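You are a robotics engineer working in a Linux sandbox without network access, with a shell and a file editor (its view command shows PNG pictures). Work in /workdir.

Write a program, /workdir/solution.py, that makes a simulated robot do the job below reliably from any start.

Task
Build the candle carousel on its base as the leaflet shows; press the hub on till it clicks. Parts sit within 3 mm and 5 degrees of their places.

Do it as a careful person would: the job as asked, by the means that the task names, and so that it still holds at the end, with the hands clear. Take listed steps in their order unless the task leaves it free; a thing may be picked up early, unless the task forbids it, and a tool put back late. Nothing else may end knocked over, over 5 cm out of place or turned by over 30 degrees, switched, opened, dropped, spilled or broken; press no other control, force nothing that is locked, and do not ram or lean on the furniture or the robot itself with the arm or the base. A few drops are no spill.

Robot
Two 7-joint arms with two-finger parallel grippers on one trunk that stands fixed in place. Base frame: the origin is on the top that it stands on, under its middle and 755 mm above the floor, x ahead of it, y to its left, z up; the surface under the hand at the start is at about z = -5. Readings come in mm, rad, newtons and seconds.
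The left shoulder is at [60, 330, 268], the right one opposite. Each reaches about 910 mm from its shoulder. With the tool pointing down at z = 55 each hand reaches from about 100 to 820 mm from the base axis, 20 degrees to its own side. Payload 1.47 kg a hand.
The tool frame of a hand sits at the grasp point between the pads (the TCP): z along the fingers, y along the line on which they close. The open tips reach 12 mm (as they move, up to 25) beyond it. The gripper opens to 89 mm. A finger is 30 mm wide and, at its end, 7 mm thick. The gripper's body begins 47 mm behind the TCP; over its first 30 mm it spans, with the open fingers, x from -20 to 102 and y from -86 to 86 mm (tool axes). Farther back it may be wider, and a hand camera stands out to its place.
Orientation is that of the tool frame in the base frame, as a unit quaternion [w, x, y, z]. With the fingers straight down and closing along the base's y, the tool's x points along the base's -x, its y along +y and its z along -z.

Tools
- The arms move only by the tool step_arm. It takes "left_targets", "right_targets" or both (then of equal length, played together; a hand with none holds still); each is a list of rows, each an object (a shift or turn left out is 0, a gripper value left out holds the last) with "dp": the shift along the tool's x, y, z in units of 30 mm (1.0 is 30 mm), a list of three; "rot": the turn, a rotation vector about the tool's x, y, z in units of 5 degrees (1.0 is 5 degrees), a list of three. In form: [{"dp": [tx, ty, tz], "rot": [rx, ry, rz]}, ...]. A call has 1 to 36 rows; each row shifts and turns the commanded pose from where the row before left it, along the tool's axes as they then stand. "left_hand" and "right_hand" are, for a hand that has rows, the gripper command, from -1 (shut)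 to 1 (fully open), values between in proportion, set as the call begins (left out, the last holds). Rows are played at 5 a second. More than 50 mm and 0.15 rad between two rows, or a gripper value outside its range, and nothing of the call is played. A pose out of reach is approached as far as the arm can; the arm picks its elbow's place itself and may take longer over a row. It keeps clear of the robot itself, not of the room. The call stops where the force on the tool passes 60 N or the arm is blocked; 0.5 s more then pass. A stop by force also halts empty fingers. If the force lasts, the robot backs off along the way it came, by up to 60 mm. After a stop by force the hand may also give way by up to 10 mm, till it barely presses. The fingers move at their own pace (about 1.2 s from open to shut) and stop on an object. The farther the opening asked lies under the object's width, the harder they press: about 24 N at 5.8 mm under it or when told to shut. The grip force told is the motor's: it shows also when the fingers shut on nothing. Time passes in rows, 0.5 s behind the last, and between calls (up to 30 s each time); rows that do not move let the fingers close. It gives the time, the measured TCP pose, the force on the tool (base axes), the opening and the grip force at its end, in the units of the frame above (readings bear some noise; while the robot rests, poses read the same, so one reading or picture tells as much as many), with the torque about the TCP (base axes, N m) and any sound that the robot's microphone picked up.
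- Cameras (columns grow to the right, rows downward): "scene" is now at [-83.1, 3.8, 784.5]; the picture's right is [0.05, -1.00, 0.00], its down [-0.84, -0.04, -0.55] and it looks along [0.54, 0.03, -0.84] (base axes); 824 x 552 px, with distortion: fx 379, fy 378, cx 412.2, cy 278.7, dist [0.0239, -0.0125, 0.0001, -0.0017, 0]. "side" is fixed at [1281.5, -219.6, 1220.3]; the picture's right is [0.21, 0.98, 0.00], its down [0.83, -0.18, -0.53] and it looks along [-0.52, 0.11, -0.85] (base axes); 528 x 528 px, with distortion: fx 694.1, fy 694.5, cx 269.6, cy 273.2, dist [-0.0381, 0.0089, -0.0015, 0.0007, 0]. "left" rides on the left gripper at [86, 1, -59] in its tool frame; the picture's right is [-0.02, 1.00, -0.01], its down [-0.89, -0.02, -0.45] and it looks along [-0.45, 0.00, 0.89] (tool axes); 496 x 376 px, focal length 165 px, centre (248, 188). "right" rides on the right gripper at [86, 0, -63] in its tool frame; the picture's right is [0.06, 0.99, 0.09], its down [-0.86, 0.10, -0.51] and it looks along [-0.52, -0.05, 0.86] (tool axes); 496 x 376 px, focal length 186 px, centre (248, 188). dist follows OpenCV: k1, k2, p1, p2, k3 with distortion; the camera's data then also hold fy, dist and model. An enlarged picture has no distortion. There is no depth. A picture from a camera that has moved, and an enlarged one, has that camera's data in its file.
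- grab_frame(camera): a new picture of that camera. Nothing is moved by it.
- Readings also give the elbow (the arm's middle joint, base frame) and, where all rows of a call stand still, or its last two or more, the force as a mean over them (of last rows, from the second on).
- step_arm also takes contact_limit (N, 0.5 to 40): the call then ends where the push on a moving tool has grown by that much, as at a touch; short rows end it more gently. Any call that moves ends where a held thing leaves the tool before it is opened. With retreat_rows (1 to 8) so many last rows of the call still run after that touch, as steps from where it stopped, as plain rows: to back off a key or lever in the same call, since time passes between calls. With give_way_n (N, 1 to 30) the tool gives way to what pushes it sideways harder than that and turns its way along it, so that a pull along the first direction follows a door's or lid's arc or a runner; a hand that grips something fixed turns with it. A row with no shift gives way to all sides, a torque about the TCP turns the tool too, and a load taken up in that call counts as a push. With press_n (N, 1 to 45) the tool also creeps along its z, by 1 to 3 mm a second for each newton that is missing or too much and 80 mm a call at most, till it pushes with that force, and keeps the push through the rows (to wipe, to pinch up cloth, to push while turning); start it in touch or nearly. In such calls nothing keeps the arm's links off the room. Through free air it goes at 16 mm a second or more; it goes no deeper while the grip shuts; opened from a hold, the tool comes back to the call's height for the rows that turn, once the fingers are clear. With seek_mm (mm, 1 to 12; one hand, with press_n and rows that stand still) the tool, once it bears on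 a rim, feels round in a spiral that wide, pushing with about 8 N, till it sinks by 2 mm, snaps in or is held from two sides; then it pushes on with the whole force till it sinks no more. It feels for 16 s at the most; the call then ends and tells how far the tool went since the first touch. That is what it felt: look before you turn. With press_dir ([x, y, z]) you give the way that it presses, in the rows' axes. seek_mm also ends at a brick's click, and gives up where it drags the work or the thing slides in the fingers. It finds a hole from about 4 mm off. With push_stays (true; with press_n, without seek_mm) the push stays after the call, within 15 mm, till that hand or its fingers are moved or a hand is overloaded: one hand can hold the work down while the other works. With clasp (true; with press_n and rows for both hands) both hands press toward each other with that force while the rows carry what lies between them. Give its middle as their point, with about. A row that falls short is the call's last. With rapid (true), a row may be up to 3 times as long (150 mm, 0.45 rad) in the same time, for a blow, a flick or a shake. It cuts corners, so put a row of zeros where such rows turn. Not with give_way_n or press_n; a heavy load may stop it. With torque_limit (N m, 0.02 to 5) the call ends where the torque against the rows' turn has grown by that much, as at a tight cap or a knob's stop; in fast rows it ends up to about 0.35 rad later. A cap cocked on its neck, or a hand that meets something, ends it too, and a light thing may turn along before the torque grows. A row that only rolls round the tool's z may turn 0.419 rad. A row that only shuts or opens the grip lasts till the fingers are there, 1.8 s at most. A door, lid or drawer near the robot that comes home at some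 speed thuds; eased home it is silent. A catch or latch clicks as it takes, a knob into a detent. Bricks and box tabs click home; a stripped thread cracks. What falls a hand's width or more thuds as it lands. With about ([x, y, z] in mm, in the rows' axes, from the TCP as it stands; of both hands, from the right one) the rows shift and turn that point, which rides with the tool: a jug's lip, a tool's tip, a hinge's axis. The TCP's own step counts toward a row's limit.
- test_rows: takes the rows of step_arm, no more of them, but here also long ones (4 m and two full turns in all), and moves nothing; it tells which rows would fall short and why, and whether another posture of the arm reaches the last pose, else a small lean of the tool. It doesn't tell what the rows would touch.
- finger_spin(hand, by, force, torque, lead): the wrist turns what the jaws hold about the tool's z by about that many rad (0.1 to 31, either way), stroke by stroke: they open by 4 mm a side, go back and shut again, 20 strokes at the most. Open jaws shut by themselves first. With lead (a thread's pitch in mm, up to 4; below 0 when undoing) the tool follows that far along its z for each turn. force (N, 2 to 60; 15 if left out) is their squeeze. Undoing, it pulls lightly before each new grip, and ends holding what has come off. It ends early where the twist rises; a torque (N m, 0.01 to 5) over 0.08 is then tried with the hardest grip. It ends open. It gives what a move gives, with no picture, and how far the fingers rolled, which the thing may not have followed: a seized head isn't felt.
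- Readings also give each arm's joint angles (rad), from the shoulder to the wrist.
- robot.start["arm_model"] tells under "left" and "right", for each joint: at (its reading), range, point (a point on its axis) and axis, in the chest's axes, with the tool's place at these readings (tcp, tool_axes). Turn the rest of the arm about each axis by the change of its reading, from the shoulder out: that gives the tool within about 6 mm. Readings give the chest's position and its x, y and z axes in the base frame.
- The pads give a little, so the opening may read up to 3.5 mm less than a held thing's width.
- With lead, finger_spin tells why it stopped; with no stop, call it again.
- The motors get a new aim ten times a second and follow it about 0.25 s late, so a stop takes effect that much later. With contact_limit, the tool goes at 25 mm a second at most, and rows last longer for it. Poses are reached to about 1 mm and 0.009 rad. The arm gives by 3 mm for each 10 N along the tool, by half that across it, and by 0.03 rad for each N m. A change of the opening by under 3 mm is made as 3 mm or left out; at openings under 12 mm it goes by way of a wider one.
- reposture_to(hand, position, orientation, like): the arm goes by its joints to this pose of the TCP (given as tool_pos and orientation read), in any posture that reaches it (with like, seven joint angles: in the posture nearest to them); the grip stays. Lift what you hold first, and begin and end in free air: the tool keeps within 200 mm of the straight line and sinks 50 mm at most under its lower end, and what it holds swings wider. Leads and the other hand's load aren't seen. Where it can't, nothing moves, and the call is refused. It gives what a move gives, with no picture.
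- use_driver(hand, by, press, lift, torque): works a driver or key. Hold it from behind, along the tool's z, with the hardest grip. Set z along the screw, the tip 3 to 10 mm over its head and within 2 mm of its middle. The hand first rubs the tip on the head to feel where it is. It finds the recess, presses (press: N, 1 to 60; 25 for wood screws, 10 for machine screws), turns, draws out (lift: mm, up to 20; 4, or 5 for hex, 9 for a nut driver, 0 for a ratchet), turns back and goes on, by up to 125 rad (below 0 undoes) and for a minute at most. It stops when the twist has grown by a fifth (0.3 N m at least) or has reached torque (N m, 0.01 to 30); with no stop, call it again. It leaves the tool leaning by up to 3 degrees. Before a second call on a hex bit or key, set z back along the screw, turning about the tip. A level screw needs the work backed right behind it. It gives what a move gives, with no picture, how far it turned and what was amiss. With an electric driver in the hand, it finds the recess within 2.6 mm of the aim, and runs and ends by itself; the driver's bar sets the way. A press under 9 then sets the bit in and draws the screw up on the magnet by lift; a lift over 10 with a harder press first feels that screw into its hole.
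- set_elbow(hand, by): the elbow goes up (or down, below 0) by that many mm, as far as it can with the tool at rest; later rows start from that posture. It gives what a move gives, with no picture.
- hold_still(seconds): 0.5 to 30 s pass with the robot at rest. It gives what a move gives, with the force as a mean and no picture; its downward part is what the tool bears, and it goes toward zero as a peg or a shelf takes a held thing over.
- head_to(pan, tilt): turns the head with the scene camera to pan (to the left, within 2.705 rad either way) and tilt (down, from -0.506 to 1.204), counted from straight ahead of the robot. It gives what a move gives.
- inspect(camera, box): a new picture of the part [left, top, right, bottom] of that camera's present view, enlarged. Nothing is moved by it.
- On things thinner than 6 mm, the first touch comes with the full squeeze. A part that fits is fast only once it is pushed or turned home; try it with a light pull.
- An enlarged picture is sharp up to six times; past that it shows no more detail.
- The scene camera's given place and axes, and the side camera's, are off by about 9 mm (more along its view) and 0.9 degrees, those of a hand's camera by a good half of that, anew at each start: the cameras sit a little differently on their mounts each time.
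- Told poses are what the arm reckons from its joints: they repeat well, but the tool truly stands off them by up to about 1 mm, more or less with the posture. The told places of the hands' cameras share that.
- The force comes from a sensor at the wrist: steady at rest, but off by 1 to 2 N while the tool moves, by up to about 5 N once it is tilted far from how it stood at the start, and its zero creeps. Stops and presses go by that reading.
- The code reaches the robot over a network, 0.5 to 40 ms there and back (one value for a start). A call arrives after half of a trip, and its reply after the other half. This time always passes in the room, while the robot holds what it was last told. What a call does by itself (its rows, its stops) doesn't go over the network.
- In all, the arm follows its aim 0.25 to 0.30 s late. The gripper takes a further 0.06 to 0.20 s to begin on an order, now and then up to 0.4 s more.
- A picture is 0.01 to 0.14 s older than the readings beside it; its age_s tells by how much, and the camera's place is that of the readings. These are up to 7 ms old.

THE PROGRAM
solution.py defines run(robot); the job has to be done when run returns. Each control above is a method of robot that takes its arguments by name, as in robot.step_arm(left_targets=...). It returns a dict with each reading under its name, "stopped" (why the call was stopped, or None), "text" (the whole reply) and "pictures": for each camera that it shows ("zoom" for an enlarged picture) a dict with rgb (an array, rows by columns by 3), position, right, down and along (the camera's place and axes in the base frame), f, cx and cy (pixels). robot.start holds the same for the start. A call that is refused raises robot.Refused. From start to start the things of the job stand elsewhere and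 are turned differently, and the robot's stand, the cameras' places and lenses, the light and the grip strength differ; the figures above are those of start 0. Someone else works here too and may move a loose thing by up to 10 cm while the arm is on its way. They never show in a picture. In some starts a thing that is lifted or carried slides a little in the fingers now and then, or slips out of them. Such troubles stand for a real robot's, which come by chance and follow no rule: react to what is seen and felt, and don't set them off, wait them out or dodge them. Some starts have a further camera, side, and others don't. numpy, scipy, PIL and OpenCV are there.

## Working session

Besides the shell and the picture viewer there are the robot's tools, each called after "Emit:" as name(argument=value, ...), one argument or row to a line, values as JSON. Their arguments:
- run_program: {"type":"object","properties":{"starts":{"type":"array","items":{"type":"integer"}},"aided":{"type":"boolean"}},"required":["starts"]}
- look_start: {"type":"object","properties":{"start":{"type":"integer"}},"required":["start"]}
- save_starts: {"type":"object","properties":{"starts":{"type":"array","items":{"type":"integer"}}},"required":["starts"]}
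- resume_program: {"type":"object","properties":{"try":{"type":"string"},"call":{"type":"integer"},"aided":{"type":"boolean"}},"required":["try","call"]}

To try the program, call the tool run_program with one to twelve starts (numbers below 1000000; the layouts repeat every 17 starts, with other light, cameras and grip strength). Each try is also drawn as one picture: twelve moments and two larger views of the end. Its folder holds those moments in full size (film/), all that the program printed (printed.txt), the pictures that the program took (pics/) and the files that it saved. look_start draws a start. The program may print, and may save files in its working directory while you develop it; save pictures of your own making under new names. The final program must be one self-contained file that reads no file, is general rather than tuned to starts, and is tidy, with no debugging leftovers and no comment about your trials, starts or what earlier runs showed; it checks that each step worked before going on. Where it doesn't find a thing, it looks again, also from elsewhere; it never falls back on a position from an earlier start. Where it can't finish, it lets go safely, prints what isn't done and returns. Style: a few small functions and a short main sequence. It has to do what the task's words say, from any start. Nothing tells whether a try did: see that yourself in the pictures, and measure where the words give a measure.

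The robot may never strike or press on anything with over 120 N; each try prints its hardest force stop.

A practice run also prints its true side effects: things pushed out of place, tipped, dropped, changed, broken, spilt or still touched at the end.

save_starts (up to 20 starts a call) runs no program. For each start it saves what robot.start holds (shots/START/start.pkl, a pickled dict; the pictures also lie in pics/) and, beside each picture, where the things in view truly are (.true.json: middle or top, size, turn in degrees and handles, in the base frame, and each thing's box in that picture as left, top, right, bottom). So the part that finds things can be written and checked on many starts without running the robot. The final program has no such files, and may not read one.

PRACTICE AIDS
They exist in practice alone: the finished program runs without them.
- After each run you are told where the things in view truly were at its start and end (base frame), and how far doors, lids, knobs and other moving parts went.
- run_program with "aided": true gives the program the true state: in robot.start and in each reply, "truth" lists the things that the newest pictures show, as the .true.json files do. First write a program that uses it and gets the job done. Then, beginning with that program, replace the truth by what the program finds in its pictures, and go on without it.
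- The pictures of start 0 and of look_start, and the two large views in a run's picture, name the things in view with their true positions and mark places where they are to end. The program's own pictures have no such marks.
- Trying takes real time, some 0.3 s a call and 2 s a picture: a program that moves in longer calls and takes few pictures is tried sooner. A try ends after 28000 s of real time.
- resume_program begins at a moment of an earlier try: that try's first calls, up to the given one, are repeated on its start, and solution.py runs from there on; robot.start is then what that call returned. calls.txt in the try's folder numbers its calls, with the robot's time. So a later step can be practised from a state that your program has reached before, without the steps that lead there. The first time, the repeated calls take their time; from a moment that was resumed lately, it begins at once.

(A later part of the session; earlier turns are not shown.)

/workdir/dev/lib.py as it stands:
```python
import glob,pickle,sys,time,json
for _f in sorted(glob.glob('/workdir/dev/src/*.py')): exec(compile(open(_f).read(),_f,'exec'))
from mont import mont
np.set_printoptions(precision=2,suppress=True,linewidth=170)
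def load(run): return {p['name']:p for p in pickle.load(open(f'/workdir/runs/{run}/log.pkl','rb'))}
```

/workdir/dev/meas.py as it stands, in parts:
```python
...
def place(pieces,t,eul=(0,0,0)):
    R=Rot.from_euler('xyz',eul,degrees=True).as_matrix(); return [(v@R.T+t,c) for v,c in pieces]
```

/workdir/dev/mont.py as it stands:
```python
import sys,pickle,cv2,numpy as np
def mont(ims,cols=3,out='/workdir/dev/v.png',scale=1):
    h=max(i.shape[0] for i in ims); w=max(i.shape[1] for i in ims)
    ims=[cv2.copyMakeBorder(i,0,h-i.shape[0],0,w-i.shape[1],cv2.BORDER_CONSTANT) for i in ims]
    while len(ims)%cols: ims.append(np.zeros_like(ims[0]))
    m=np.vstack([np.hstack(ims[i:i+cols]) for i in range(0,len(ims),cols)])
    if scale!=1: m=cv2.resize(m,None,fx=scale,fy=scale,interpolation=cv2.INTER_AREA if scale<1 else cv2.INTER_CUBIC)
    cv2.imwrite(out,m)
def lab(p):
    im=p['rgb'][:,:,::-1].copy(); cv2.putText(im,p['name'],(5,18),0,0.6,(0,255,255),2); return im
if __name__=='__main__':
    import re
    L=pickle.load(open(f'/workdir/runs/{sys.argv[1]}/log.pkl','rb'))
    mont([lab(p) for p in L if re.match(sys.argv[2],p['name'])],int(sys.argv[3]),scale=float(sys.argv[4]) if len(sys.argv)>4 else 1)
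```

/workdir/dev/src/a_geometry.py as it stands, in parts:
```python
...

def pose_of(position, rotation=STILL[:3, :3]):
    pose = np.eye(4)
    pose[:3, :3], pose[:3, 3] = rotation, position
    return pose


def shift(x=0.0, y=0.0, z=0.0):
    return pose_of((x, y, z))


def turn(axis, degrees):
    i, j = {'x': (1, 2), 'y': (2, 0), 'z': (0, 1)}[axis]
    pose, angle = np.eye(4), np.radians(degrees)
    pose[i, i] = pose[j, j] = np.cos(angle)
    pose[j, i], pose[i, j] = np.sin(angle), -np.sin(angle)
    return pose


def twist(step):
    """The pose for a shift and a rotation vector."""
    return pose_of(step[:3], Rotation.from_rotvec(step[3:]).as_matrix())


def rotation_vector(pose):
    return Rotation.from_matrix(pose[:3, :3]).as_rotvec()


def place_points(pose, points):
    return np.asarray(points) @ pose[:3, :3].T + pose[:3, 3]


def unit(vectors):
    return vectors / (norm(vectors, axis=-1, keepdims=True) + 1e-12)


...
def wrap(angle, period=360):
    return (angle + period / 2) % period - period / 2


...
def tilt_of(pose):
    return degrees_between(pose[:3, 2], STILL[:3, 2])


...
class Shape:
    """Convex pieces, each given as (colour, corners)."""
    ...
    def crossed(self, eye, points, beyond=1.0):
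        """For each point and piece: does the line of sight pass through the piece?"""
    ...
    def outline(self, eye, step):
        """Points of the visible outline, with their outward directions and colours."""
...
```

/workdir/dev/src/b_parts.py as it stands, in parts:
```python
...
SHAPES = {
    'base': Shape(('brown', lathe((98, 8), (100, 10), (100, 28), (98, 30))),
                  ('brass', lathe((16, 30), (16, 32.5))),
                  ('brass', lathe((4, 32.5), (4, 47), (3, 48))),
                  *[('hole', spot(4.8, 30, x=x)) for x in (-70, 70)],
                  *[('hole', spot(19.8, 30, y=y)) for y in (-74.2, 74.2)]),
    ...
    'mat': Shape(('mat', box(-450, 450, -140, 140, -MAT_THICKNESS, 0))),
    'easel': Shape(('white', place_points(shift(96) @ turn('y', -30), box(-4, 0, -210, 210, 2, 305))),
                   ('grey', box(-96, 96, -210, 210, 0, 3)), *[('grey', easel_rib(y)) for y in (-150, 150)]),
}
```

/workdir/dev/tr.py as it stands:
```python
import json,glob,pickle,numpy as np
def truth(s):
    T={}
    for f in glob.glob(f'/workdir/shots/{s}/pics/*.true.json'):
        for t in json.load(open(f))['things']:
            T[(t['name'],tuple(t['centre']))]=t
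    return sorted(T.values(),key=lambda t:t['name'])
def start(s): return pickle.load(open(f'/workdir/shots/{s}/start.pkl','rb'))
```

View /workdir/dev/v.png

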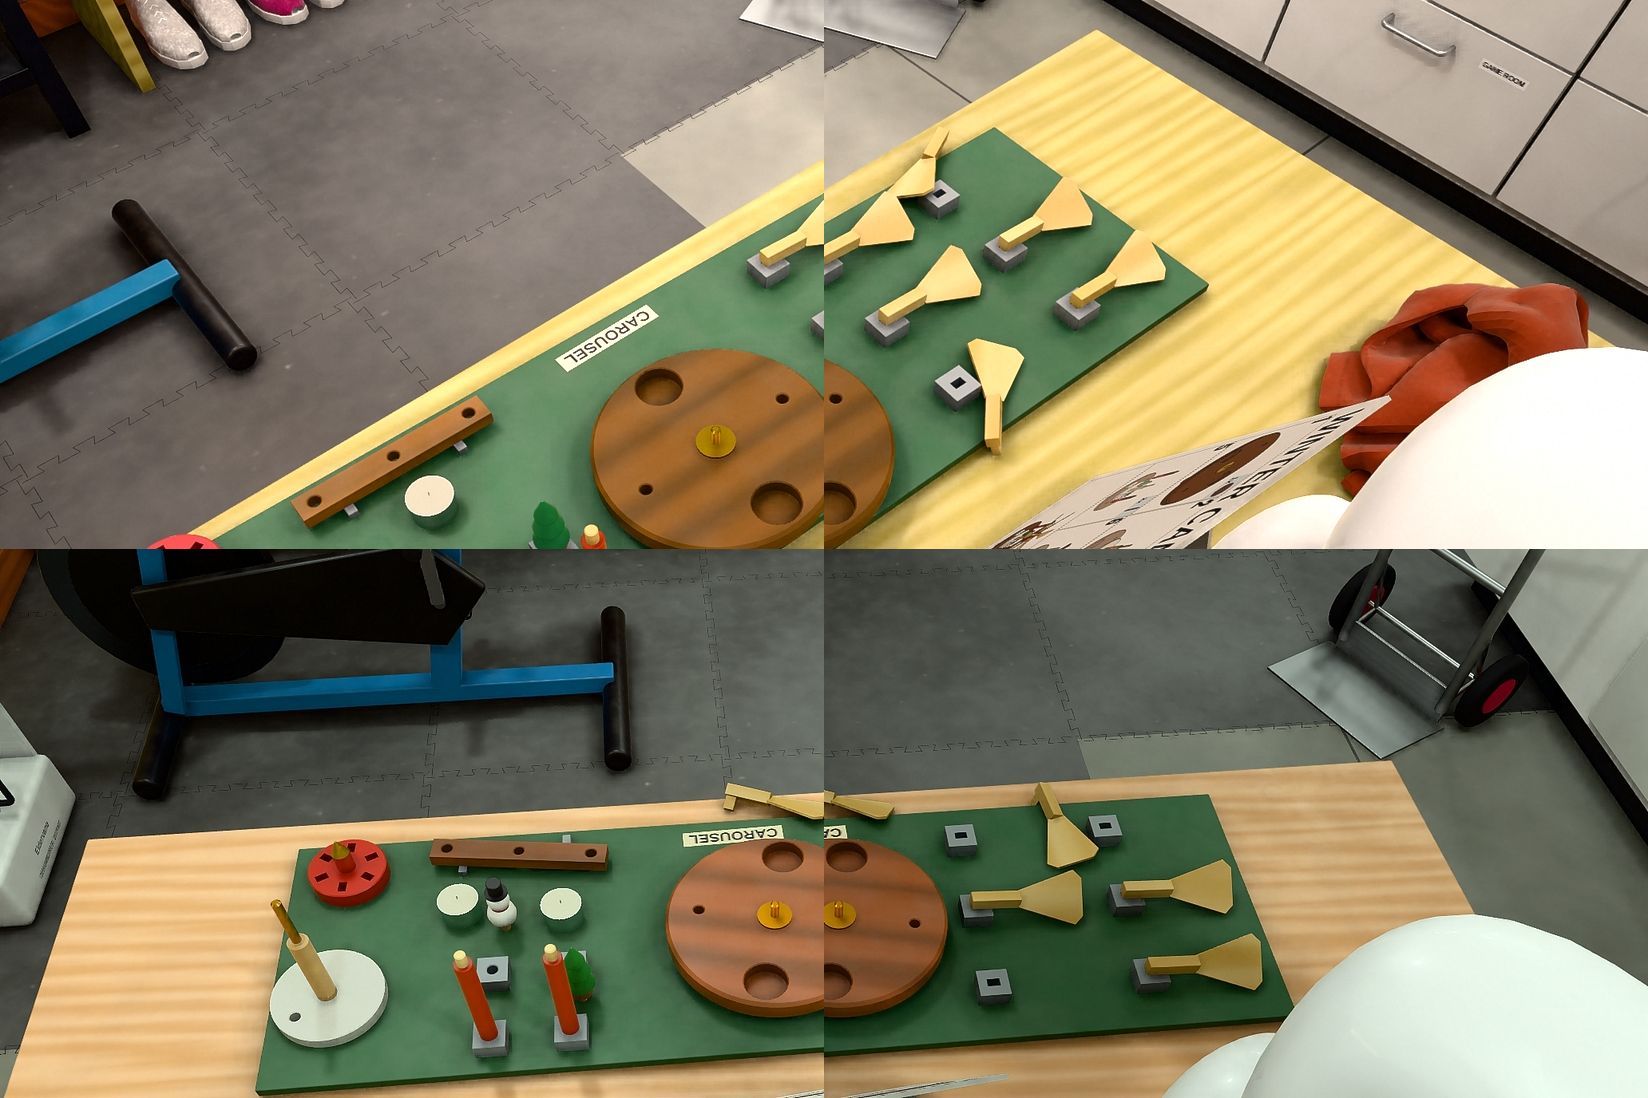

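```bash
cd /workdir/dev; cat > src/c_vision.py <<'E'


# ---------------------------------------------------------------- pictures

class Thing:
    """Something in the room, as far as it is known."""

    def __init__(self, kind, pose, shape=None):
        self.kind, self.pose, self.shape = kind, pose, shape or SHAPES[kind]

    @property
    def middle(self):
        return place_points(self.pose, self.shape.middle)

    def local(self, points):
        return (points - self.pose[:3, 3]) @ self.pose[:3, :3]

    def hides(self, eye, points):
        rays = points - eye
        share = np.clip((rays @ (self.middle - eye)) / (rays ** 2).sum(1), 0, 1)
        hidden = norm(eye + share[:, None] * rays - self.middle, axis=1) < self.shape.radius
        if hidden.any():
            hidden[hidden] = self.shape.crossed(self.local(eye), self.local(points[hidden])).any(1)
        return hidden


def likeness(rgb, colour):
    return np.ones(rgb.shape[:-1], np.float32)


def sample(image, pixels):
    return cv2.remap(image, pixels.astype(np.float32), None, cv2.INTER_LINEAR, borderMode=cv2.BORDER_REPLICATE)


class View:
    """A picture with its camera, and the parts of the robot that stand before it."""

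    def __init__(self, rgb, pose, focal, centre, blockers=()):
        self.rgb, self.pose, self.focal, self.centre = rgb, pose, focal, np.array(centre)
        self.blockers = list(blockers)
        self.size = np.array(rgb.shape[1::-1])
        self.levels = {}

    @property
    def eye(self):
        return self.pose[:3, 3]

    def project(self, points):
        seen = (points - self.eye) @ self.pose[:3, :3]
        return self.centre + self.focal * seen[..., :2] / np.maximum(seen[..., 2:], 1)

    def shows(self, points, border=3):
        pixels = self.project(points)
        return ((pixels > border) & (pixels < self.size - 1 - border)).all(-1)

    def level(self, blur):
        """The blurred picture and its edge tensor, scaled to read the height of a step."""
        if blur not in self.levels:
            smooth = cv2.GaussianBlur(self.rgb.astype(np.float32), (0, 0), blur)
            gain = np.hypot(blur, 1.0) * 0.31
            dx, dy = cv2.Sobel(smooth, -1, 1, 0, scale=gain), cv2.Sobel(smooth, -1, 0, 1, scale=gain)
            self.levels[blur] = smooth, np.dstack([(dx * dx - dy * dy).sum(2), 2 * (dx * dy).sum(2)])
        return self.levels[blur]


def view_of(picture, mount=STILL, blockers=()):
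    axes = Rotation.from_matrix(np.c_[picture['right'], picture['down'], picture['along']]).as_matrix()
    centre = picture['cx'] - 0.5, picture['cy'] - 0.5
    return View(picture['rgb'], pose_of(picture['position'], axes) @ mount, picture['f'], centre, blockers)


def from_above(views, floor, low, high, pixel):
    """Pictures from one camera place, redrawn as one that looks straight down on the floor."""
    eye = views[0].eye
    x, y = np.meshgrid(np.arange(low[0], high[0], pixel), np.arange(high[1], low[1], -pixel))
    ground = np.dstack([x, y, np.full(x.shape, floor)])
    rgb, best = np.zeros((*x.shape, 3), np.uint8), np.full(x.shape, -np.inf)
    for view in views:
        pixels = view.project(ground)
        inside = np.minimum(np.minimum(pixels, view.size - pixels).min(2), 3) + view.focal * 1e-4
        blur = 0.4 * pixel * view.focal / norm(np.r_[(low + high) / 2, floor] - eye)
        better = inside > best
        rgb[better], best[better] = sample(cv2.GaussianBlur(view.rgb, (0, 0), blur), pixels)[better], inside[better]
    centre = (eye[0] - low[0]) / pixel, (high[1] - eye[1]) / pixel
    return View(rgb, pose_of(eye) @ turn('x', 180), (eye[2] - floor) / pixel, centre, views[0].blockers)


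# ---------------------------------------------------------------- matching shapes to edges

BLURS = 0.8, 1.5, 3.0


class Match:
    """The edges of a view that lie across the outline of a thing, up to reach (mm) from it."""

    def __init__(self, thing, view, reach, others):
        per_mm = view.focal / ((thing.middle - view.eye) @ view.pose[:3, 2])
        step = max(thing.shape.radius / 30, 1.0, 2 / per_mm)
        points, outward, colours = thing.shape.outline(thing.local(view.eye), step)
        points, outward = place_points(thing.pose, points), outward @ thing.pose[:3, :3].T
        seen = view.shows(points)
        for other in [*others, *view.blockers]:
            if other is not thing:
                seen[seen] = ~other.hides(view.eye, points[seen])
        self.share = seen.mean() if len(seen) else 0.0
        self.view, self.points, self.colours = view, points[seen], colours[seen]
        self.normals = unit(outward[seen] @ view.pose[:3, :2])
        self.spread = max(0.8, reach * per_mm / 2)
        self.offsets = np.linspace(-3, 3, 33) * self.spread
        self.strength = self.edges() if seen.any() else np.zeros((0, len(self.offsets)))

    def edges(self):
        blur = min(BLURS, key=lambda value: abs(value - self.spread / 4))
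        smooth, tensor = self.view.level(blur)
        normals = self.normals[:, None]
        pixels = self.view.project(self.points)[:, None] + self.offsets[:, None] * normals
        doubled = np.dstack([normals[..., 0] ** 2 - normals[..., 1] ** 2, 2 * normals[..., 0] * normals[..., 1]])
        step = np.sqrt(np.maximum((sample(tensor, pixels) * doubled).sum(2), 0))
        peak = np.zeros(step.shape, bool)
        peak[:, 1:-1] = (step[:, 1:-1] > step[:, :-2]) & (step[:, 1:-1] >= step[:, 2:])
        inner, outer = (sample(smooth, pixels + side * (1 + 1.5 * blur) * normals) for side in (-1, 1))
        for colour in set(self.colours):
            rows = self.colours == colour
            step[rows] = edge_value(step[rows], inner[rows], outer[rows], colour)
        return step * peak

    def pull(self, moved):
        """For outline points moved by so many pixels: how far to their edges, and how surely."""
        weights = self.strength * np.exp(-0.5 * ((self.offsets - moved[:, None]) / self.spread) ** 2)
        sure = weights.max(1, initial=0)
        weights = weights ** 2
        return (weights @ self.offsets) / (weights.sum(1) + 1e-12) - moved, sure

    def slopes(self, frame):
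        """How the outline moves in the picture with a small twist in the given frame."""
        view = self.view
        seen = (self.points - view.eye) @ view.pose[:3, :3]
        lean = (self.normals * seen[:, :2]).sum(1) / seen[:, 2]
        across = (np.c_[self.normals, -lean] * view.focal / seen[:, 2:]) @ view.pose[:3, :3].T
        return np.c_[across @ frame[:3, :3], np.cross(self.points - frame[:3, 3], across) @ frame[:3, :3]]


def edge_value(step, inner, outer, colour):
    return step ** 2 / (step ** 2 + 20 ** 2)


def leeway(mm, degrees):
    """Expected errors of a pose, for three shifts and three turns."""
    return np.maximum(np.r_[np.broadcast_to(mm, 3), np.radians(np.broadcast_to(degrees, 3))], 1e-5)


def fit(things, views, errors, reach, others=(), frame=None, mount_errors=leeway(0, 0)):
    """Moves the things as one body till their outlines lie on the edges of the views.

    With mount_errors the cameras are corrected too, all alike; that correction is returned.
    """
    frame = pose_of(things[0].middle) if frame is None else frame
    scale, total = np.r_[errors, mount_errors], np.zeros(12)
    poses, cameras = [thing.pose for thing in things], [view.pose for view in views]
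    for factor in 0.6 ** np.arange(max(3, 1 + int(np.log(reach / 0.3) / 0.51))):
        matches = [Match(thing, view, reach * factor, [*things, *others]) for view in views for thing in things]
        slopes = [np.c_[match.slopes(frame), -match.slopes(match.view.pose)] * scale for match in matches]
        step = np.zeros(12)
        for _ in range(4):
            normal, right = np.eye(12), -(total + step)
            for match, slope in zip(matches, slopes):
                way, sure = match.pull(slope @ step)
                weighted = slope.T * sure / (2 * match.spread) ** 2
                normal, right = normal + weighted @ slope, right + weighted @ way
            step += np.linalg.solve(normal, right)
        total += step
        motion, mount = frame @ twist((total * scale)[:6]) @ inv(frame), twist((total * scale)[6:])
        for thing, pose in zip(things, poses):
            thing.pose = motion @ pose
        for view, pose in zip(views, cameras):
            view.pose = pose @ mount
    return mount


def agreement(thing, views, others=(), reach=0.8):
    """How well the views bear out the thing, from 0 to 1."""
    matches = [Match(thing, view, reach, others) for view in views]
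    sure = np.concatenate([match.pull(np.zeros(len(match.points)))[1] for match in matches])
    share = max(match.share for match in matches)
    return sure.mean() * min(1.0, share / 0.4) if len(sure) else 0.0
E
cat >> lib.py <<'E'
NAMES={'carousel base':'base','carousel turntable':'turntable','carousel fir':'fir','carousel snowman':'snowman','tealight':'tealight','carousel post':'post','carousel beam':'beam','carousel vane':'vane','vane hub':'hub'}
import tr
def true_things(T):
    out=[]
    for t in T:
        if t['name'] not in NAMES: continue
        k=NAMES[t['name']]; mid={'base':(0,0,24),'vane':(46.5,0,3.5)}.get(k,(0,0,t['size'][2]/2))
        th=Thing(k,pose_of(t['centre'])@turn('z',t['yaw'])@turn('y',t['tilt'] if k=='vane' and t['tilt']<4 else 0)@shift(*-np.array(mid,float))); th.t=t; th.mid=np.array(mid,float); out.append(th)
    return out
def draw(view,things,sc=1,others=(),txt=True):
    im=cv2.resize(view.rgb[:,:,::-1],None,fx=sc,fy=sc,interpolation=cv2.INTER_CUBIC)
    for t in things:
        if (t.middle-view.eye)@view.pose[:3,2]<5: continue
        m=Match(t,view,1,[*things,*others])
        if not len(m.points): continue
        s=m.pull(np.zeros(len(m.points)))[1]
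        for u,v in zip(view.project(m.points),s):
            x,y=((u+.5)*sc-.5).round().astype(int); im[y:y+1+(sc>1),x:x+1+(sc>1)]=(255,255,0) if v>.4 else (255,0,255)
        if txt and t.kind not in('holder',):
            x,y=(view.project(t.middle)*sc).astype(int); cv2.putText(im,f'{t.kind[:4]} {s.mean():.2f}',(int(x)+10,int(y)-15),0,.4,(0,255,255),1)
    return im
E
cat > t1.py <<'E'
from lib import *
out={};ims=[]
for s in range(12):
    L=load(f'014_start{s}'); T=true_things(tr.truth(s)); V=[view_of(p) for n,p in L.items() if n.startswith('tile')]
    good=[t for t in T if t.t['tilt']<4]; z=[t for t in T if t.kind=='base'][0].pose[2,3]
    t0=time.time(); top=from_above(V,z,np.array([0,-780.]),np.array([860,430.]),1.0); t1=time.time()
    p0=top.pose
    m=fit(good,[top],leeway(0,0),25,mount_errors=leeway(10,1))
    world=top.pose@inv(p0); mount=inv(V[0].pose)@world@V[0].pose
    for t in good: fit([t],[top],leeway((1,1,.3),(0,0,1)),1.5,good)
    print(s,m[:3,3],np.degrees(rotation_vector(m)),round(t1-t0,2),round(time.time()-t1,2),' '.join(f'{t.kind[:3]}{agreement(t,[top],good):.2f}' for t in good))
    out[s]=(mount,[(t.kind,t.pose) for t in good])
    if s in(0,3): ims.append(draw(top,good))
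pickle.dump(out,open('head_cal.pkl','wb')); mont(ims,2)
E
python3 t1.py
```

```text
0 [11.39 -2.73 18.29] [ 0.1   0.26 -0.56] 0.51 0.57 bas0.75 bea0.84 fir0.85 pos0.86 pos0.84 sno0.68 tur0.86 van0.78 van0.81 van0.71 van0.73 tea0.70 tea0.69 hub0.89
1 [-1.48 -4.98 12.25] [-0.31  0.19 -0.49] 0.46 0.62 bas0.64 bea0.73 fir0.69 pos0.82 pos0.81 sno0.74 tur0.84 van0.75 van0.83 van0.81 van0.69 van0.79 van0.66 tea0.64 tea0.61 hub0.83
2 [-1.33  3.63  1.94] [-0.09  0.5   0.13] 0.47 0.57 bas0.68 bea0.77 fir0.81 pos0.84 pos0.81 sno0.71 tur0.87 van0.81 van0.73 van0.82 van0.80 tea0.63 tea0.62 hub0.86
3 [ 3.61 -0.05 10.14] [0.19 0.12 0.51] 0.4 0.55 bas0.62 bea0.82 fir0.77 pos0.86 pos0.81 tur0.81 van0.79 van0.80 van0.80 van0.72 van0.72 van0.71 tea0.67 tea0.66 hub0.84
4 [-0.83 -1.36  8.75] [ 0.82  0.78 -0.17] 0.45 0.48 bas0.63 bea0.74 fir0.70 pos0.80 pos0.78 tur0.86 van0.80 van0.79 van0.83 van0.81 tea0.62 hub0.84
5 [ -9.37  -2.86 -12.99] [-0.14  0.89 -0.73] 0.38 0.56 bas0.63 fir0.76 pos0.86 pos0.83 sno0.72 tur0.86 van0.75 van0.79 van0.79 van0.71 van0.79 van0.78 tea0.64 tea0.65 hub0.84
6 [ -7.75  -2.27 -15.17] [-0.27 -0.17  1.18] 0.41 0.51 bas0.62 bea0.75 fir0.70 pos0.81 pos0.81 sno0.71 tur0.87 van0.81 van0.78 van0.79 tea0.65 tea0.62 hub0.85
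7 [-9.25  6.5  -9.25] [-0.79  0.64  0.51] 0.38 0.55 bas0.63 bea0.77 pos0.80 pos0.80 sno0.67 tur0.85 van0.79 van0.82 van0.80 van0.74 van0.78 van0.79 tea0.60 tea0.61 hub0.85
8 [-10.81  -7.66   4.63] [-0.02  1.16  1.4 ] 0.4 0.59 bas0.08 bea0.35 fir0.18 pos0.09 pos0.12 sno0.05 tur0.08 van0.02 van0.05 van0.24 van0.01 van0.01 tea0.08 tea0.04 hub0.11
9 [ 1.99  2.35 17.46] [-0.31  0.36 -0.4 ] 0.42 0.59 bas0.71 bea0.80 fir0.80 pos0.84 pos0.90 sno0.68 tur0.73 van0.78 van0.79 van0.80 van0.72 van0.72 van0.77 tea0.64 tea0.67 hub0.81
10 [-4.75  1.24 -1.48] [ 0.75 -0.04 -0.08] 0.4 0.52 bas0.60 bea0.78 fir0.82 pos0.85 pos0.82 tur0.85 van0.74 van0.70 van0.73 van0.72 tea0.72 tea0.60 hub0.85
11 [4.29 2.07 8.11] [ 0.24 -0.92  0.13] 0.43 0.57 bas0.63 bea0.77 fir0.64 pos0.80 pos0.83 sno0.72 tur0.83 van0.81 van0.81 van0.75 van0.75 van0.75 tea0.60 tea0.60 hub0.85
```

View /workdir/dev/v.png

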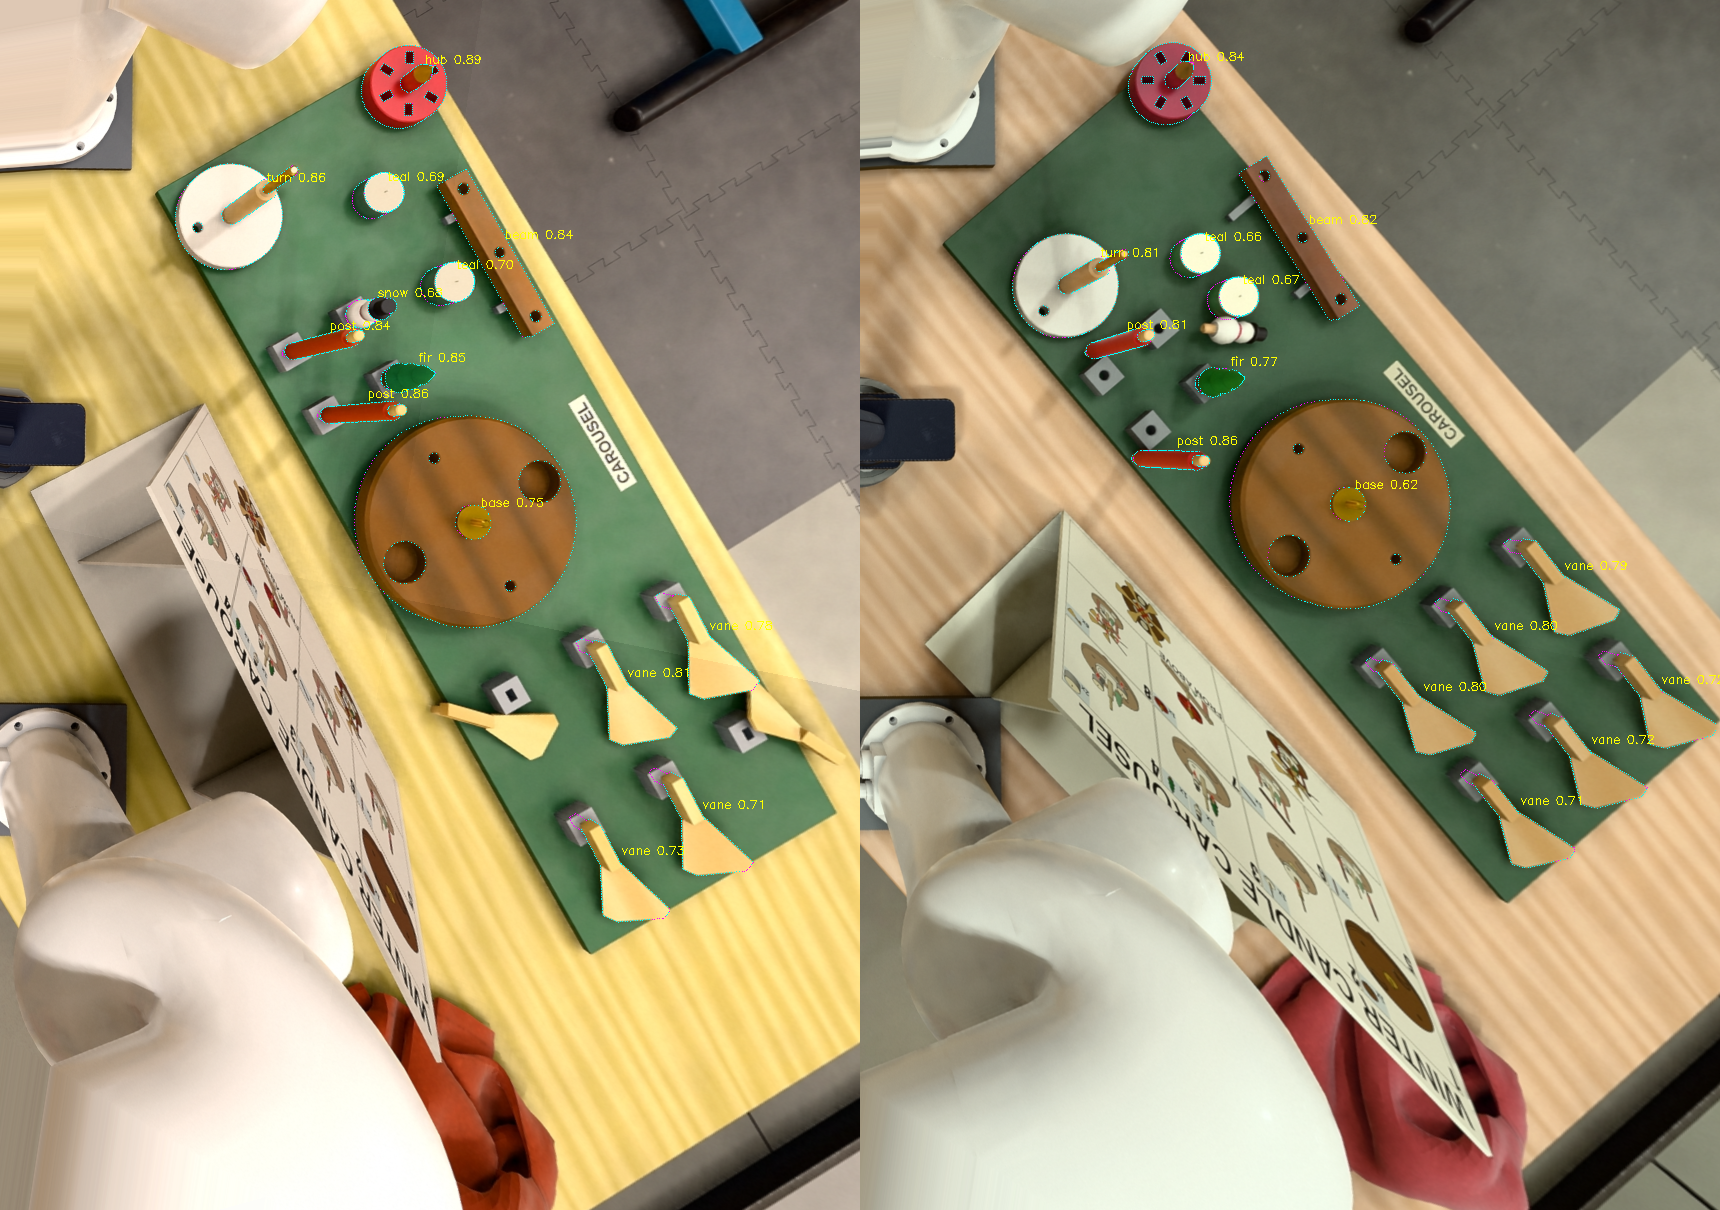

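```bash
cd /workdir/dev; cat > t2.py <<'E'
from lib import *
import colorsys
C=pickle.load(open('head_cal.pkl','rb')); D={}
for s in range(12):
    if s==8: continue
    L=load(f'014_start{s}'); mount,TT=C[s]; V=[view_of(p,mount) for n,p in L.items() if n.startswith('tile')]
    T=[Thing(k,p) for k,p in TT]; base=[t for t in T if t.kind=='base'][0]
    top=from_above(V,base.pose[2,3],np.array([0,-780.]),np.array([860,430.]),1.0); sm=top.level(.8)[0]
    for t in T:
        m=Match(t,top,1,T); px=top.project(m.points)
        inn=sample(sm,(px-2.5*m.normals)[:,None])[:,0]; out=sample(sm,(px+3*m.normals)[:,None])[:,0]
        for c in set(m.colours): D.setdefault((t.kind,c),[]).append((s,inn[m.colours==c]))
        if t.kind=='base': D.setdefault(('mat','mat'),[]).append((s,out[m.colours=='brown']))
    P=np.array([[x,y,-5.] for x in range(-20,60,8) for y in range(100,200,8)]); D.setdefault(('table','table'),[]).append((s,sample(V[1].rgb.astype(np.float32),V[1].project(P)[:,None])[:,0]))
for k,v in sorted(D.items()):
    if k[1]=='hole': continue
    A=np.vstack([a for _,a in v]).astype(np.float32); h=cv2.cvtColor(A[None]/255,cv2.COLOR_RGB2HSV)[0]; h[:,0]=(h[:,0]+60)%360-60
    print(f'{k[0]:10}{k[1]:7}',*[np.percentile(h[:,i],[2,10,50,90,98]).round(2 if i else 0) for i in range(3)])
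E
python3 t2.py
```

```text
base      brass   [31. 33. 40. 44. 46.] [0.75 0.77 0.89 0.97 0.98] [0.46 0.52 0.61 0.71 0.8 ]
base      brown   [16. 21. 30. 40. 43.] [0.44 0.5  0.7  0.89 0.95] [0.16 0.2  0.43 0.59 0.65]
beam      brown   [14. 19. 28. 35. 40.] [0.38 0.44 0.6  0.94 0.96] [0.22 0.25 0.5  0.7  0.76]
fir       brown   [ 25.  31.  45. 117. 133.] [0.58 0.69 0.81 0.97 0.98] [0.17 0.19 0.27 0.39 0.43]
fir       green   [105. 112. 126. 136. 139.] [0.48 0.59 0.74 0.87 0.94] [0.29 0.33 0.39 0.45 0.48]
fir       wood    [26. 29. 37. 48. 57.] [0.77 0.78 0.88 0.95 0.96] [0.18 0.19 0.25 0.39 0.42]
hub       brass   [-4.  4. 27. 39. 42.] [0.76 0.81 0.96 1.   1.  ] [0.37 0.43 0.51 0.62 0.65]
hub       red     [-10.  -6.   8.  15.  20.] [0.54 0.59 0.8  0.97 0.98] [0.29 0.34 0.66 0.88 0.95]
mat       mat     [ 37. 107. 126. 148. 155.] [0.14 0.19 0.35 0.63 0.78] [0.12 0.15 0.3  0.46 0.85]
post      red     [ 2.  5. 12. 18. 23.] [0.52 0.71 0.92 0.98 0.99] [0.43 0.48 0.58 0.69 0.78]
post      wood    [-17.   0.  32.  44. 101.] [0.07 0.26 0.48 0.69 0.88] [0.37 0.43 0.72 0.97 0.99]
snowman   black   [-30.  -6.  33. 233. 256.] [0.03 0.04 0.08 0.18 0.31] [0.07 0.09 0.21 0.29 0.32]
snowman   white   [ 9. 20. 33. 78. 85.] [0.05 0.08 0.15 0.21 0.29] [0.17 0.35 0.66 0.83 0.94]
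snowman   wood    [18. 22. 42. 50. 54.] [0.11 0.17 0.59 0.77 0.8 ] [0.19 0.23 0.31 0.53 0.61]
table     table   [ 18.  23.  34.  44. 120.] [0.09 0.32 0.47 0.74 0.86] [0.23 0.43 0.72 0.97 1.  ]
tealight  metal   [ 25.  27.  80. 134. 140.] [0.02 0.06 0.17 0.5  0.6 ] [0.22 0.24 0.84 0.99 1.  ]
tealight  white   [ 24.  25.  38.  78. 112.] [0.01 0.06 0.13 0.18 0.2 ] [0.84 0.86 0.97 1.   1.  ]
turntable brass   [29. 31. 39. 46. 52.] [0.26 0.62 0.89 0.97 0.98] [0.32 0.41 0.58 0.8  0.92]
turntable white   [ 4. 12. 43. 85. 92.] [0.   0.03 0.1  0.22 0.31] [0.45 0.5  0.87 0.99 1.  ]
turntable wood    [23. 26. 34. 43. 45.] [0.36 0.41 0.49 0.57 0.63] [0.48 0.57 0.73 0.86 0.96]
vane      wood    [-10.  26.  35.  44. 176.] [0.05 0.23 0.47 0.62 0.75] [0.3  0.41 0.76 0.95 0.98]
```

```bash
cd /workdir/dev; cat > t3.py <<'E'
from lib import *
from scipy.spatial import Delaunay
s=SHAPES['vane']; H=ConvexHull(s.corners); c=np.array([38.8,0,4.95])
for eq,tri in zip(H.equations,H.simplices):
    n=eq[:3]; d=-(n@c+eq[3]); p=c+d*n; A=s.corners[tri]; w=np.linalg.lstsq(np.vstack([A.T,np.ones(3)]),np.r_[p,1],rcond=None)[0]
    if w.min()>-.1:
        up=-n; print('tilt',np.degrees(np.arccos(up[2])).round(), 'pitch(y)',np.degrees(np.arcsin(-up[0])).round(),'roll',np.degrees(np.arctan2(up[1],up[2])).round(),'com h',d.round(1),'origin h',(-eq[3]).round(1),w.round(2))
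E
python3 t3.py
```

```text
tilt 79.0 pitch(y) -8.0 roll -79.0 com h 12.9 origin h 6.7 [0.38 0.18 0.44]
tilt 58.0 pitch(y) -0.0 roll -58.0 com h 12.9 origin h 10.3 [ 0.65 -0.03  0.38]
tilt 163.0 pitch(y) 0.0 roll 163.0 com h 8.2 origin h 13.0 [0.13 0.71 0.17]
tilt 32.0 pitch(y) 11.0 roll -30.0 com h 11.6 origin h 14.6 [0.3  0.62 0.08]
tilt 149.0 pitch(y) 6.0 roll 150.0 com h 9.0 origin h 17.5 [-0.05  0.05  1.  ]
tilt 145.0 pitch(y) 5.0 roll 145.0 com h 9.1 origin h 16.5 [-0.08  0.06  1.02]
tilt 134.0 pitch(y) -0.0 roll 134.0 com h 9.0 origin h 12.5 [0.03 0.91 0.06]
tilt 90.0 pitch(y) -10.0 roll 90.0 com h 13.7 origin h 7.0 [ 0.44  0.64 -0.08]
tilt 83.0 pitch(y) -83.0 roll 0.0 com h 46.1 origin h 7.0 [0.02 0.48 0.5 ]
tilt 90.0 pitch(y) -90.0 roll 0.0 com h 45.8 origin h 7.0 [0.42 0.08 0.5 ]
tilt 90.0 pitch(y) -90.0 roll 0.0 com h 45.8 origin h 7.0 [ 0.5  -0.08  0.58]
tilt 90.0 pitch(y) 90.0 roll -0.0 com h 61.2 origin h 100.0 [0.14 0.49 0.38]
```

```bash
cd /workdir/dev; python3 - <<'E'
s=open('src/c_vision.py').read()
s=s.replace('''def likeness(rgb, colour):
    return np.ones(rgb.shape[:-1], np.float32)
''','''ANY = -999, 999
COLOURS = {  # ranges of hue (degrees), saturation and brightness
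    'brown': ((14, 44), (0.42, 1), (0.12, 0.78)), 'brass': ((-5, 50), (0.6, 1), (0.2, 1)),
    'wood': ((22, 52), (0.27, 0.82), (0.3, 1)), 'red': ((-20, 21), (0.5, 1), (0.22, 1)),
    'green': ((100, 145), (0.52, 1), (0.14, 0.65)), 'mat': ((100, 165), (0.2, 0.8), (0.1, 0.6)),
    'white': (ANY, (0, 0.26), (0.42, 1)), 'grey': (ANY, (0, 0.24), (0.2, 0.85)),
    'black': (ANY, (0, 0.5), (0, 0.3)), 'card': (ANY, (0, 0.36), (0.25, 1)),
}


def likeness(rgb, colour):
    """How well each pixel suits the colour, from 0 to 1."""
    hue, saturation, brightness = cv2.split(cv2.cvtColor(rgb / np.float32(255), cv2.COLOR_RGB2HSV))
    result = 1.0
    for value, (low, high), fade in zip((wrap(hue - 120) + 120, saturation, brightness), COLOURS[colour],
                                        (12, 0.1, 0.1)):
        result = result * np.clip(1 + np.minimum(value - low, high - value) / fade, 0, 1)
    return result


def edge_value(step, inner=None, outer=None):
    """What an edge counts for, given how well its two sides suit the colour expected inside."""
    value = step ** 2 / (step ** 2 + 14 ** 2)
    return value if inner is None else value * (0.12 + 0.88 * inner) * (1 - 0.35 * outer)
''')
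s=s.replace('''            step[rows] = edge_value(step[rows], inner[rows], outer[rows], colour)
''','''            sides = [likeness(side[rows], colour) for side in (inner, outer) if colour in COLOURS]
            step[rows] = edge_value(step[rows], *sides)
''')
s=s.replace('''def edge_value(step, inner, outer, colour):
    return step ** 2 / (step ** 2 + 20 ** 2)


''','')
open('src/c_vision.py','w').write(s)
s=open('src/b_parts.py').read()
s=s.replace("'easel': Shape(('white'","'easel': Shape(('card'").replace("('grey', box(-96","('card', box(-96").replace("('grey', easel_rib","('card', easel_rib")
s+='''
# The ways each kind can lie, as (pitch, roll), and the turn after which it looks the same when upright.
RESTS = {'turntable': [(0, 0), (110, 0)], 'snowman': [(0, 0), (96, 0)], 'fir': [(0, 0), (97, 0)],
         'tealight': [(0, 0), (35, 0), (90, 0), (180, 0)], 'post': [(0, 0), (90, 0)], 'beam': [(0, 0), (0, 90)],
         'hub': [(0, 0), (90, 0), (137, 0)],
         'vane': [(3, 0), (0, -20), (11, -30), (0, -58), (-8, -79), (0, 163), (0, 134), (-10, 90)]}
PERIODS = {'base': 180, 'mat': 180, 'beam': 180, 'hub': 60, 'holder': 90, 'snowman': 0, 'fir': 0,
           'tealight': 0, 'post': 0}
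'''
open('src/b_parts.py','w').write(s)
E
cat > src/d_search.py <<'E'


# ---------------------------------------------------------------- searching a picture

DIRECTIONS = 16


class Chart:
    """A view from above, with maps of where it shows edges of each colour and direction."""

    def __init__(self, views, floor, low, high, slack=3.0):
        self.floor, self.low, self.high, self.slack = floor, np.array(low, float), np.array(high, float), slack
        self.pixel = slack / 2
        self.view = from_above(views, floor, self.low, self.high, self.pixel)
        self.maps = {}

    def edge_maps(self, colour):
        if colour not in self.maps:
            smooth, tensor = self.view.level(BLURS[0])
            suits = likeness(smooth, colour) if colour in COLOURS else None
            layers = []
            for angle in np.arange(DIRECTIONS) * 2 * np.pi / DIRECTIONS:
                step = np.sqrt(np.maximum(tensor @ np.float32([np.cos(2 * angle), np.sin(2 * angle)]), 0))
                sides = [cv2.warpAffine(suits, np.c_[np.eye(2), [way * np.cos(angle), way * np.sin(angle)]],
                                        self.view.size) for way in (1.6, -1.6) if suits is not None]
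                near = cv2.dilate(edge_value(step, *sides), np.ones((3, 3), np.uint8))
                layers.append(np.pad(cv2.blur(near, (3, 3))[1:-1, 1:-1] * 255, 1).astype(np.uint8))
            self.maps[colour] = np.array(layers)
        return self.maps[colour]

    def scores(self, kind, rest, xs, ys):
        """How well the outline of the kind, lying so, meets the edges at each grid point."""
        view, rest = self.view, shift(z=self.floor) @ rest
        eye = place_points(inv(shift(xs.mean(), ys.mean()) @ rest), view.eye)
        points, outward, colours = rough_outline(kind, *np.round(6 * unit(eye - SHAPES[kind].middle)))
        points, outward = place_points(rest, points), outward @ rest[:3, :3].T
        scale = view.focal / np.maximum(view.eye[2] - points[:, 2:], 20)
        columns = view.centre[0] + scale * (points[:, :1] + xs - view.eye[0])
        rows = view.centre[1] - scale * (points[:, 1:2] + ys - view.eye[1])
        columns, rows = (np.clip(a + 0.5, 0, n - 1).astype(np.int32) for a, n in zip((columns, rows), view.size))
        layer = np.round(np.arctan2(-outward[:, 1], outward[:, 0]) * DIRECTIONS / 2 / np.pi).astype(np.int32)
        rows = (layer[:, None] % DIRECTIONS * view.size[1] + rows) * view.size[0]
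        total = sum(self.edge_maps(colour).take(rows[colours == colour, None, :] + columns[colours == colour, :, None])
                    .sum(0, np.uint16) for colour in set(colours))
        return total / (255 * len(points))

    def search(self, kind, count, within=lambda spot: True):
        """The likeliest poses of the kind, a few for each place."""
        step, found = self.slack, []
        side = min(50 * step, (self.view.eye[2] - self.floor) / 3)
        for x, y in itertools.product(*(np.arange(a, b, side) for a, b in zip(self.low, self.high))):
            if not within(np.array([x + side / 2, y + side / 2, self.floor])):
                continue
            xs, ys = x + np.arange(0, side, step), y + np.arange(0, side, step)
            for ways in rest_poses(kind, self.slack):
                scores = np.array([self.scores(kind, way, xs, ys) for way in ways])
                best = scores.max(0)
                for i, j in zip(*np.nonzero((best == cv2.dilate(best, np.ones((9, 9)))) & (best > 0.2))):
                    found.append((best[i, j], shift(xs[i], ys[j], self.floor) @ ways[scores[:, i, j].argmax()]))
        return [Thing(kind, pose) for _, pose in sorted(found, key=lambda item: -item[0])[:count]]


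@functools.cache
def rough_outline(kind, *direction):
    shape = SHAPES[kind]
    eye = shape.middle + unit(np.array(direction) + 0.01) * (500 + shape.radius)
    outline = shape.outline(eye, shape.radius / 40)
    chosen = np.linspace(0, len(outline[0]) - 1, 48).astype(int)
    return [values[chosen] for values in outline]


@functools.cache
def rest_poses(kind, slack):
    """For each way the kind can lie, its poses all round, centred over the origin."""
    shape, poses = SHAPES[kind], []
    step = min(30, np.degrees(3 * slack / shape.radius))
    for pitch, roll in RESTS.get(kind, [(0, 0)]):
        rest = turn('y', pitch) @ turn('x', roll)
        x, y, _ = place_points(rest, shape.middle)
        rest = shift(-x, -y, -place_points(rest, shape.corners)[:, 2].min()) @ rest
        period = 360 if pitch % 180 else PERIODS.get(kind, 360)
        poses.append([turn('z', yaw) @ rest for yaw in np.arange(0, period + 0.1, step)])
    return poses


def settle(thing, views, others, reach=5):
    """Fits a thing that rests on something. Only a vane leans freely; the rest mostly stand or lie."""
    lean = 12 if thing.kind == 'vane' else 5 if tilt_of(thing.pose) > 10 else 1
    fit([thing], views, leeway((reach, reach, 4), (lean, lean, 15)), reach, others)
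    return agreement(thing, views, others)


def pick_out(candidates, views, others, limits):
    """The best borne out of the candidates; no edge counts for two of them."""
    view, chosen = views[0], []
    claimed = np.zeros(view.rgb.shape[:2], np.uint8)
    for score, thing in sorted(((settle(c, views, others), c) for c in candidates), key=lambda item: -item[0]):
        pixels = view.project(Match(thing, view, 1, others).points).round().astype(int)
        if len(pixels) and sum(t.kind == thing.kind for t in chosen) < limits[thing.kind]:
            thing.score = score * (1 - claimed[pixels[:, 1], pixels[:, 0]].mean())
            if thing.score > 0.36:
                chosen.append(thing)
                for pixel in pixels:
                    cv2.circle(claimed, pixel.tolist(), 2, 1, -1)
    return chosen
E
cat > t4.py <<'E'
from lib import *
C=pickle.load(open('head_cal.pkl','rb')); ims=[]; out={}
for s in range(12):
    L=load(f'014_start{s}'); mount,TT=C[s]; V=[view_of(p,mount if s!=8 else STILL) for n,p in L.items() if n.startswith('tile')]
    z=[p for k,p in TT if k=='base'][0][2,3]; t0=time.time()
    ch=Chart(V,z,(0,-850),(950,450),6.); top=from_above(V,z,np.array([0,-850.]),np.array([950,450.]),1.0); T=[]
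    for k in('base','mat','easel'):
        c=ch.search(k,4); 
        for t in c:
            if k!='base': t.pose[2,3]-=12
            fit([t],[top],leeway((10,10,1),(0,0,5)),12); t.score=agreement(t,[top],reach=2)
        print(s,k,[round(t.score,2) for t in c],round(time.time()-t0,1),end=' | '); T.append(max(c,key=lambda t:t.score))
    print(); ims.append(draw(top,T)); out[s]=[(t.kind,t.pose) for t in T]
pickle.dump(out,open('big.pkl','wb')); mont(ims,6,scale=.33)
E
python3 t4.py
```

```text
0 base [np.float64(0.79), np.float64(0.79), np.float64(0.11), np.float64(0.14)] 1.3 | 0 mat [np.float64(0.38), np.float64(0.35), np.float64(0.38), np.float64(0.29)] 1.9 | 0 easel [np.float64(0.58), np.float64(0.43), np.float64(0.13), np.float64(0.23)] 2.6 | 
1 base [np.float64(0.77), np.float64(0.78), np.float64(0.12), np.float64(0.11)] 1.1 | 1 mat [np.float64(0.37), np.float64(0.33), np.float64(0.36), np.float64(0.3)] 1.6 | 1 easel [np.float64(0.62), np.float64(0.43), np.float64(0.35), np.float64(0.28)] 2.2 | 
2 base [np.float64(0.8), np.float64(0.79), np.float64(0.8), np.float64(0.79)] 1.0 | 2 mat [np.float64(0.27), np.float64(0.34), np.float64(0.27), np.float64(0.32)] 1.5 | 2 easel [np.float64(0.53), np.float64(0.28), np.float64(0.22), np.float64(0.38)] 2.1 | 
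3 base [np.float64(0.8), np.float64(0.8), np.float64(0.1), np.float64(0.08)] 0.9 | 3 mat [np.float64(0.44), np.float64(0.22), np.float64(0.33), np.float64(0.33)] 1.5 | 3 easel [np.float64(0.35), np.float64(0.17), np.float64(0.15), np.float64(0.14)] 2.1 | 
4 base [np.float64(0.78), np.float64(0.6), np.float64(0.78), np.float64(0.12)] 1.0 | 4 mat [np.float64(0.31), np.float64(0.28), np.float64(0.12), np.float64(0.26)] 1.5 | 4 easel [np.float64(0.42), np.float64(0.31), np.float64(0.32), np.float64(0.18)] 2.1 | 
5 base [np.float64(0.78), np.float64(0.79), np.float64(0.78), np.float64(0.59)] 1.0 | 5 mat [np.float64(0.4), np.float64(0.36), np.float64(0.3), np.float64(0.35)] 1.4 | 5 easel [np.float64(0.52), np.float64(0.36), np.float64(0.52), np.float64(0.33)] 1.8 | 
6 base [np.float64(0.8), np.float64(0.8), np.float64(0.11), np.float64(0.13)] 0.8 | 6 mat [np.float64(0.37), np.float64(0.36), np.float64(0.28), np.float64(0.17)] 1.2 | 6 easel [np.float64(0.61), np.float64(0.61), np.float64(0.37), np.float64(0.34)] 1.8 | 
7 base [np.float64(0.75), np.float64(0.15), np.float64(0.15), np.float64(0.15)] 1.1 | 7 mat [np.float64(0.37), np.float64(0.37), np.float64(0.36), np.float64(0.29)] 1.6 | 7 easel [np.float64(0.67), np.float64(0.67), np.float64(0.45), np.float64(0.4)] 2.1 | 
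8 base [np.float64(0.56), np.float64(0.12), np.float64(0.14), np.float64(0.13)] 0.9 | 8 mat [np.float64(0.3), np.float64(0.14), np.float64(0.22), np.float64(0.14)] 1.3 | 8 easel [np.float64(0.5), np.float64(0.34), np.float64(0.23), np.float64(0.26)] 1.8 | 
9 base [np.float64(0.8), np.float64(0.1), np.float64(0.13), np.float64(0.14)] 0.9 | 9 mat [np.float64(0.52), np.float64(0.59), np.float64(0.53), np.float64(0.5)] 1.4 | 9 easel [np.float64(0.63), np.float64(0.37), np.float64(0.15), np.float64(0.18)] 1.9 | 
10 base [np.float64(0.79), np.float64(0.79), np.float64(0.13), np.float64(0.12)] 0.9 | 10 mat [np.float64(0.35), np.float64(0.33), np.float64(0.26), np.float64(0.32)] 1.4 | 10 easel [np.float64(0.62), np.float64(0.37), np.float64(0.38), np.float64(0.36)] 2.0 | 
11 base [np.float64(0.79), np.float64(0.79), np.float64(0.13), np.float64(0.1)] 0.9 | 11 mat [np.float64(0.37), np.float64(0.32), np.float64(0.32), np.float64(0.31)] 1.5 | 11 easel [np.float64(0.59), np.float64(0.48), np.float64(0.32), np.float64(0.12)] 2.0 | 
```

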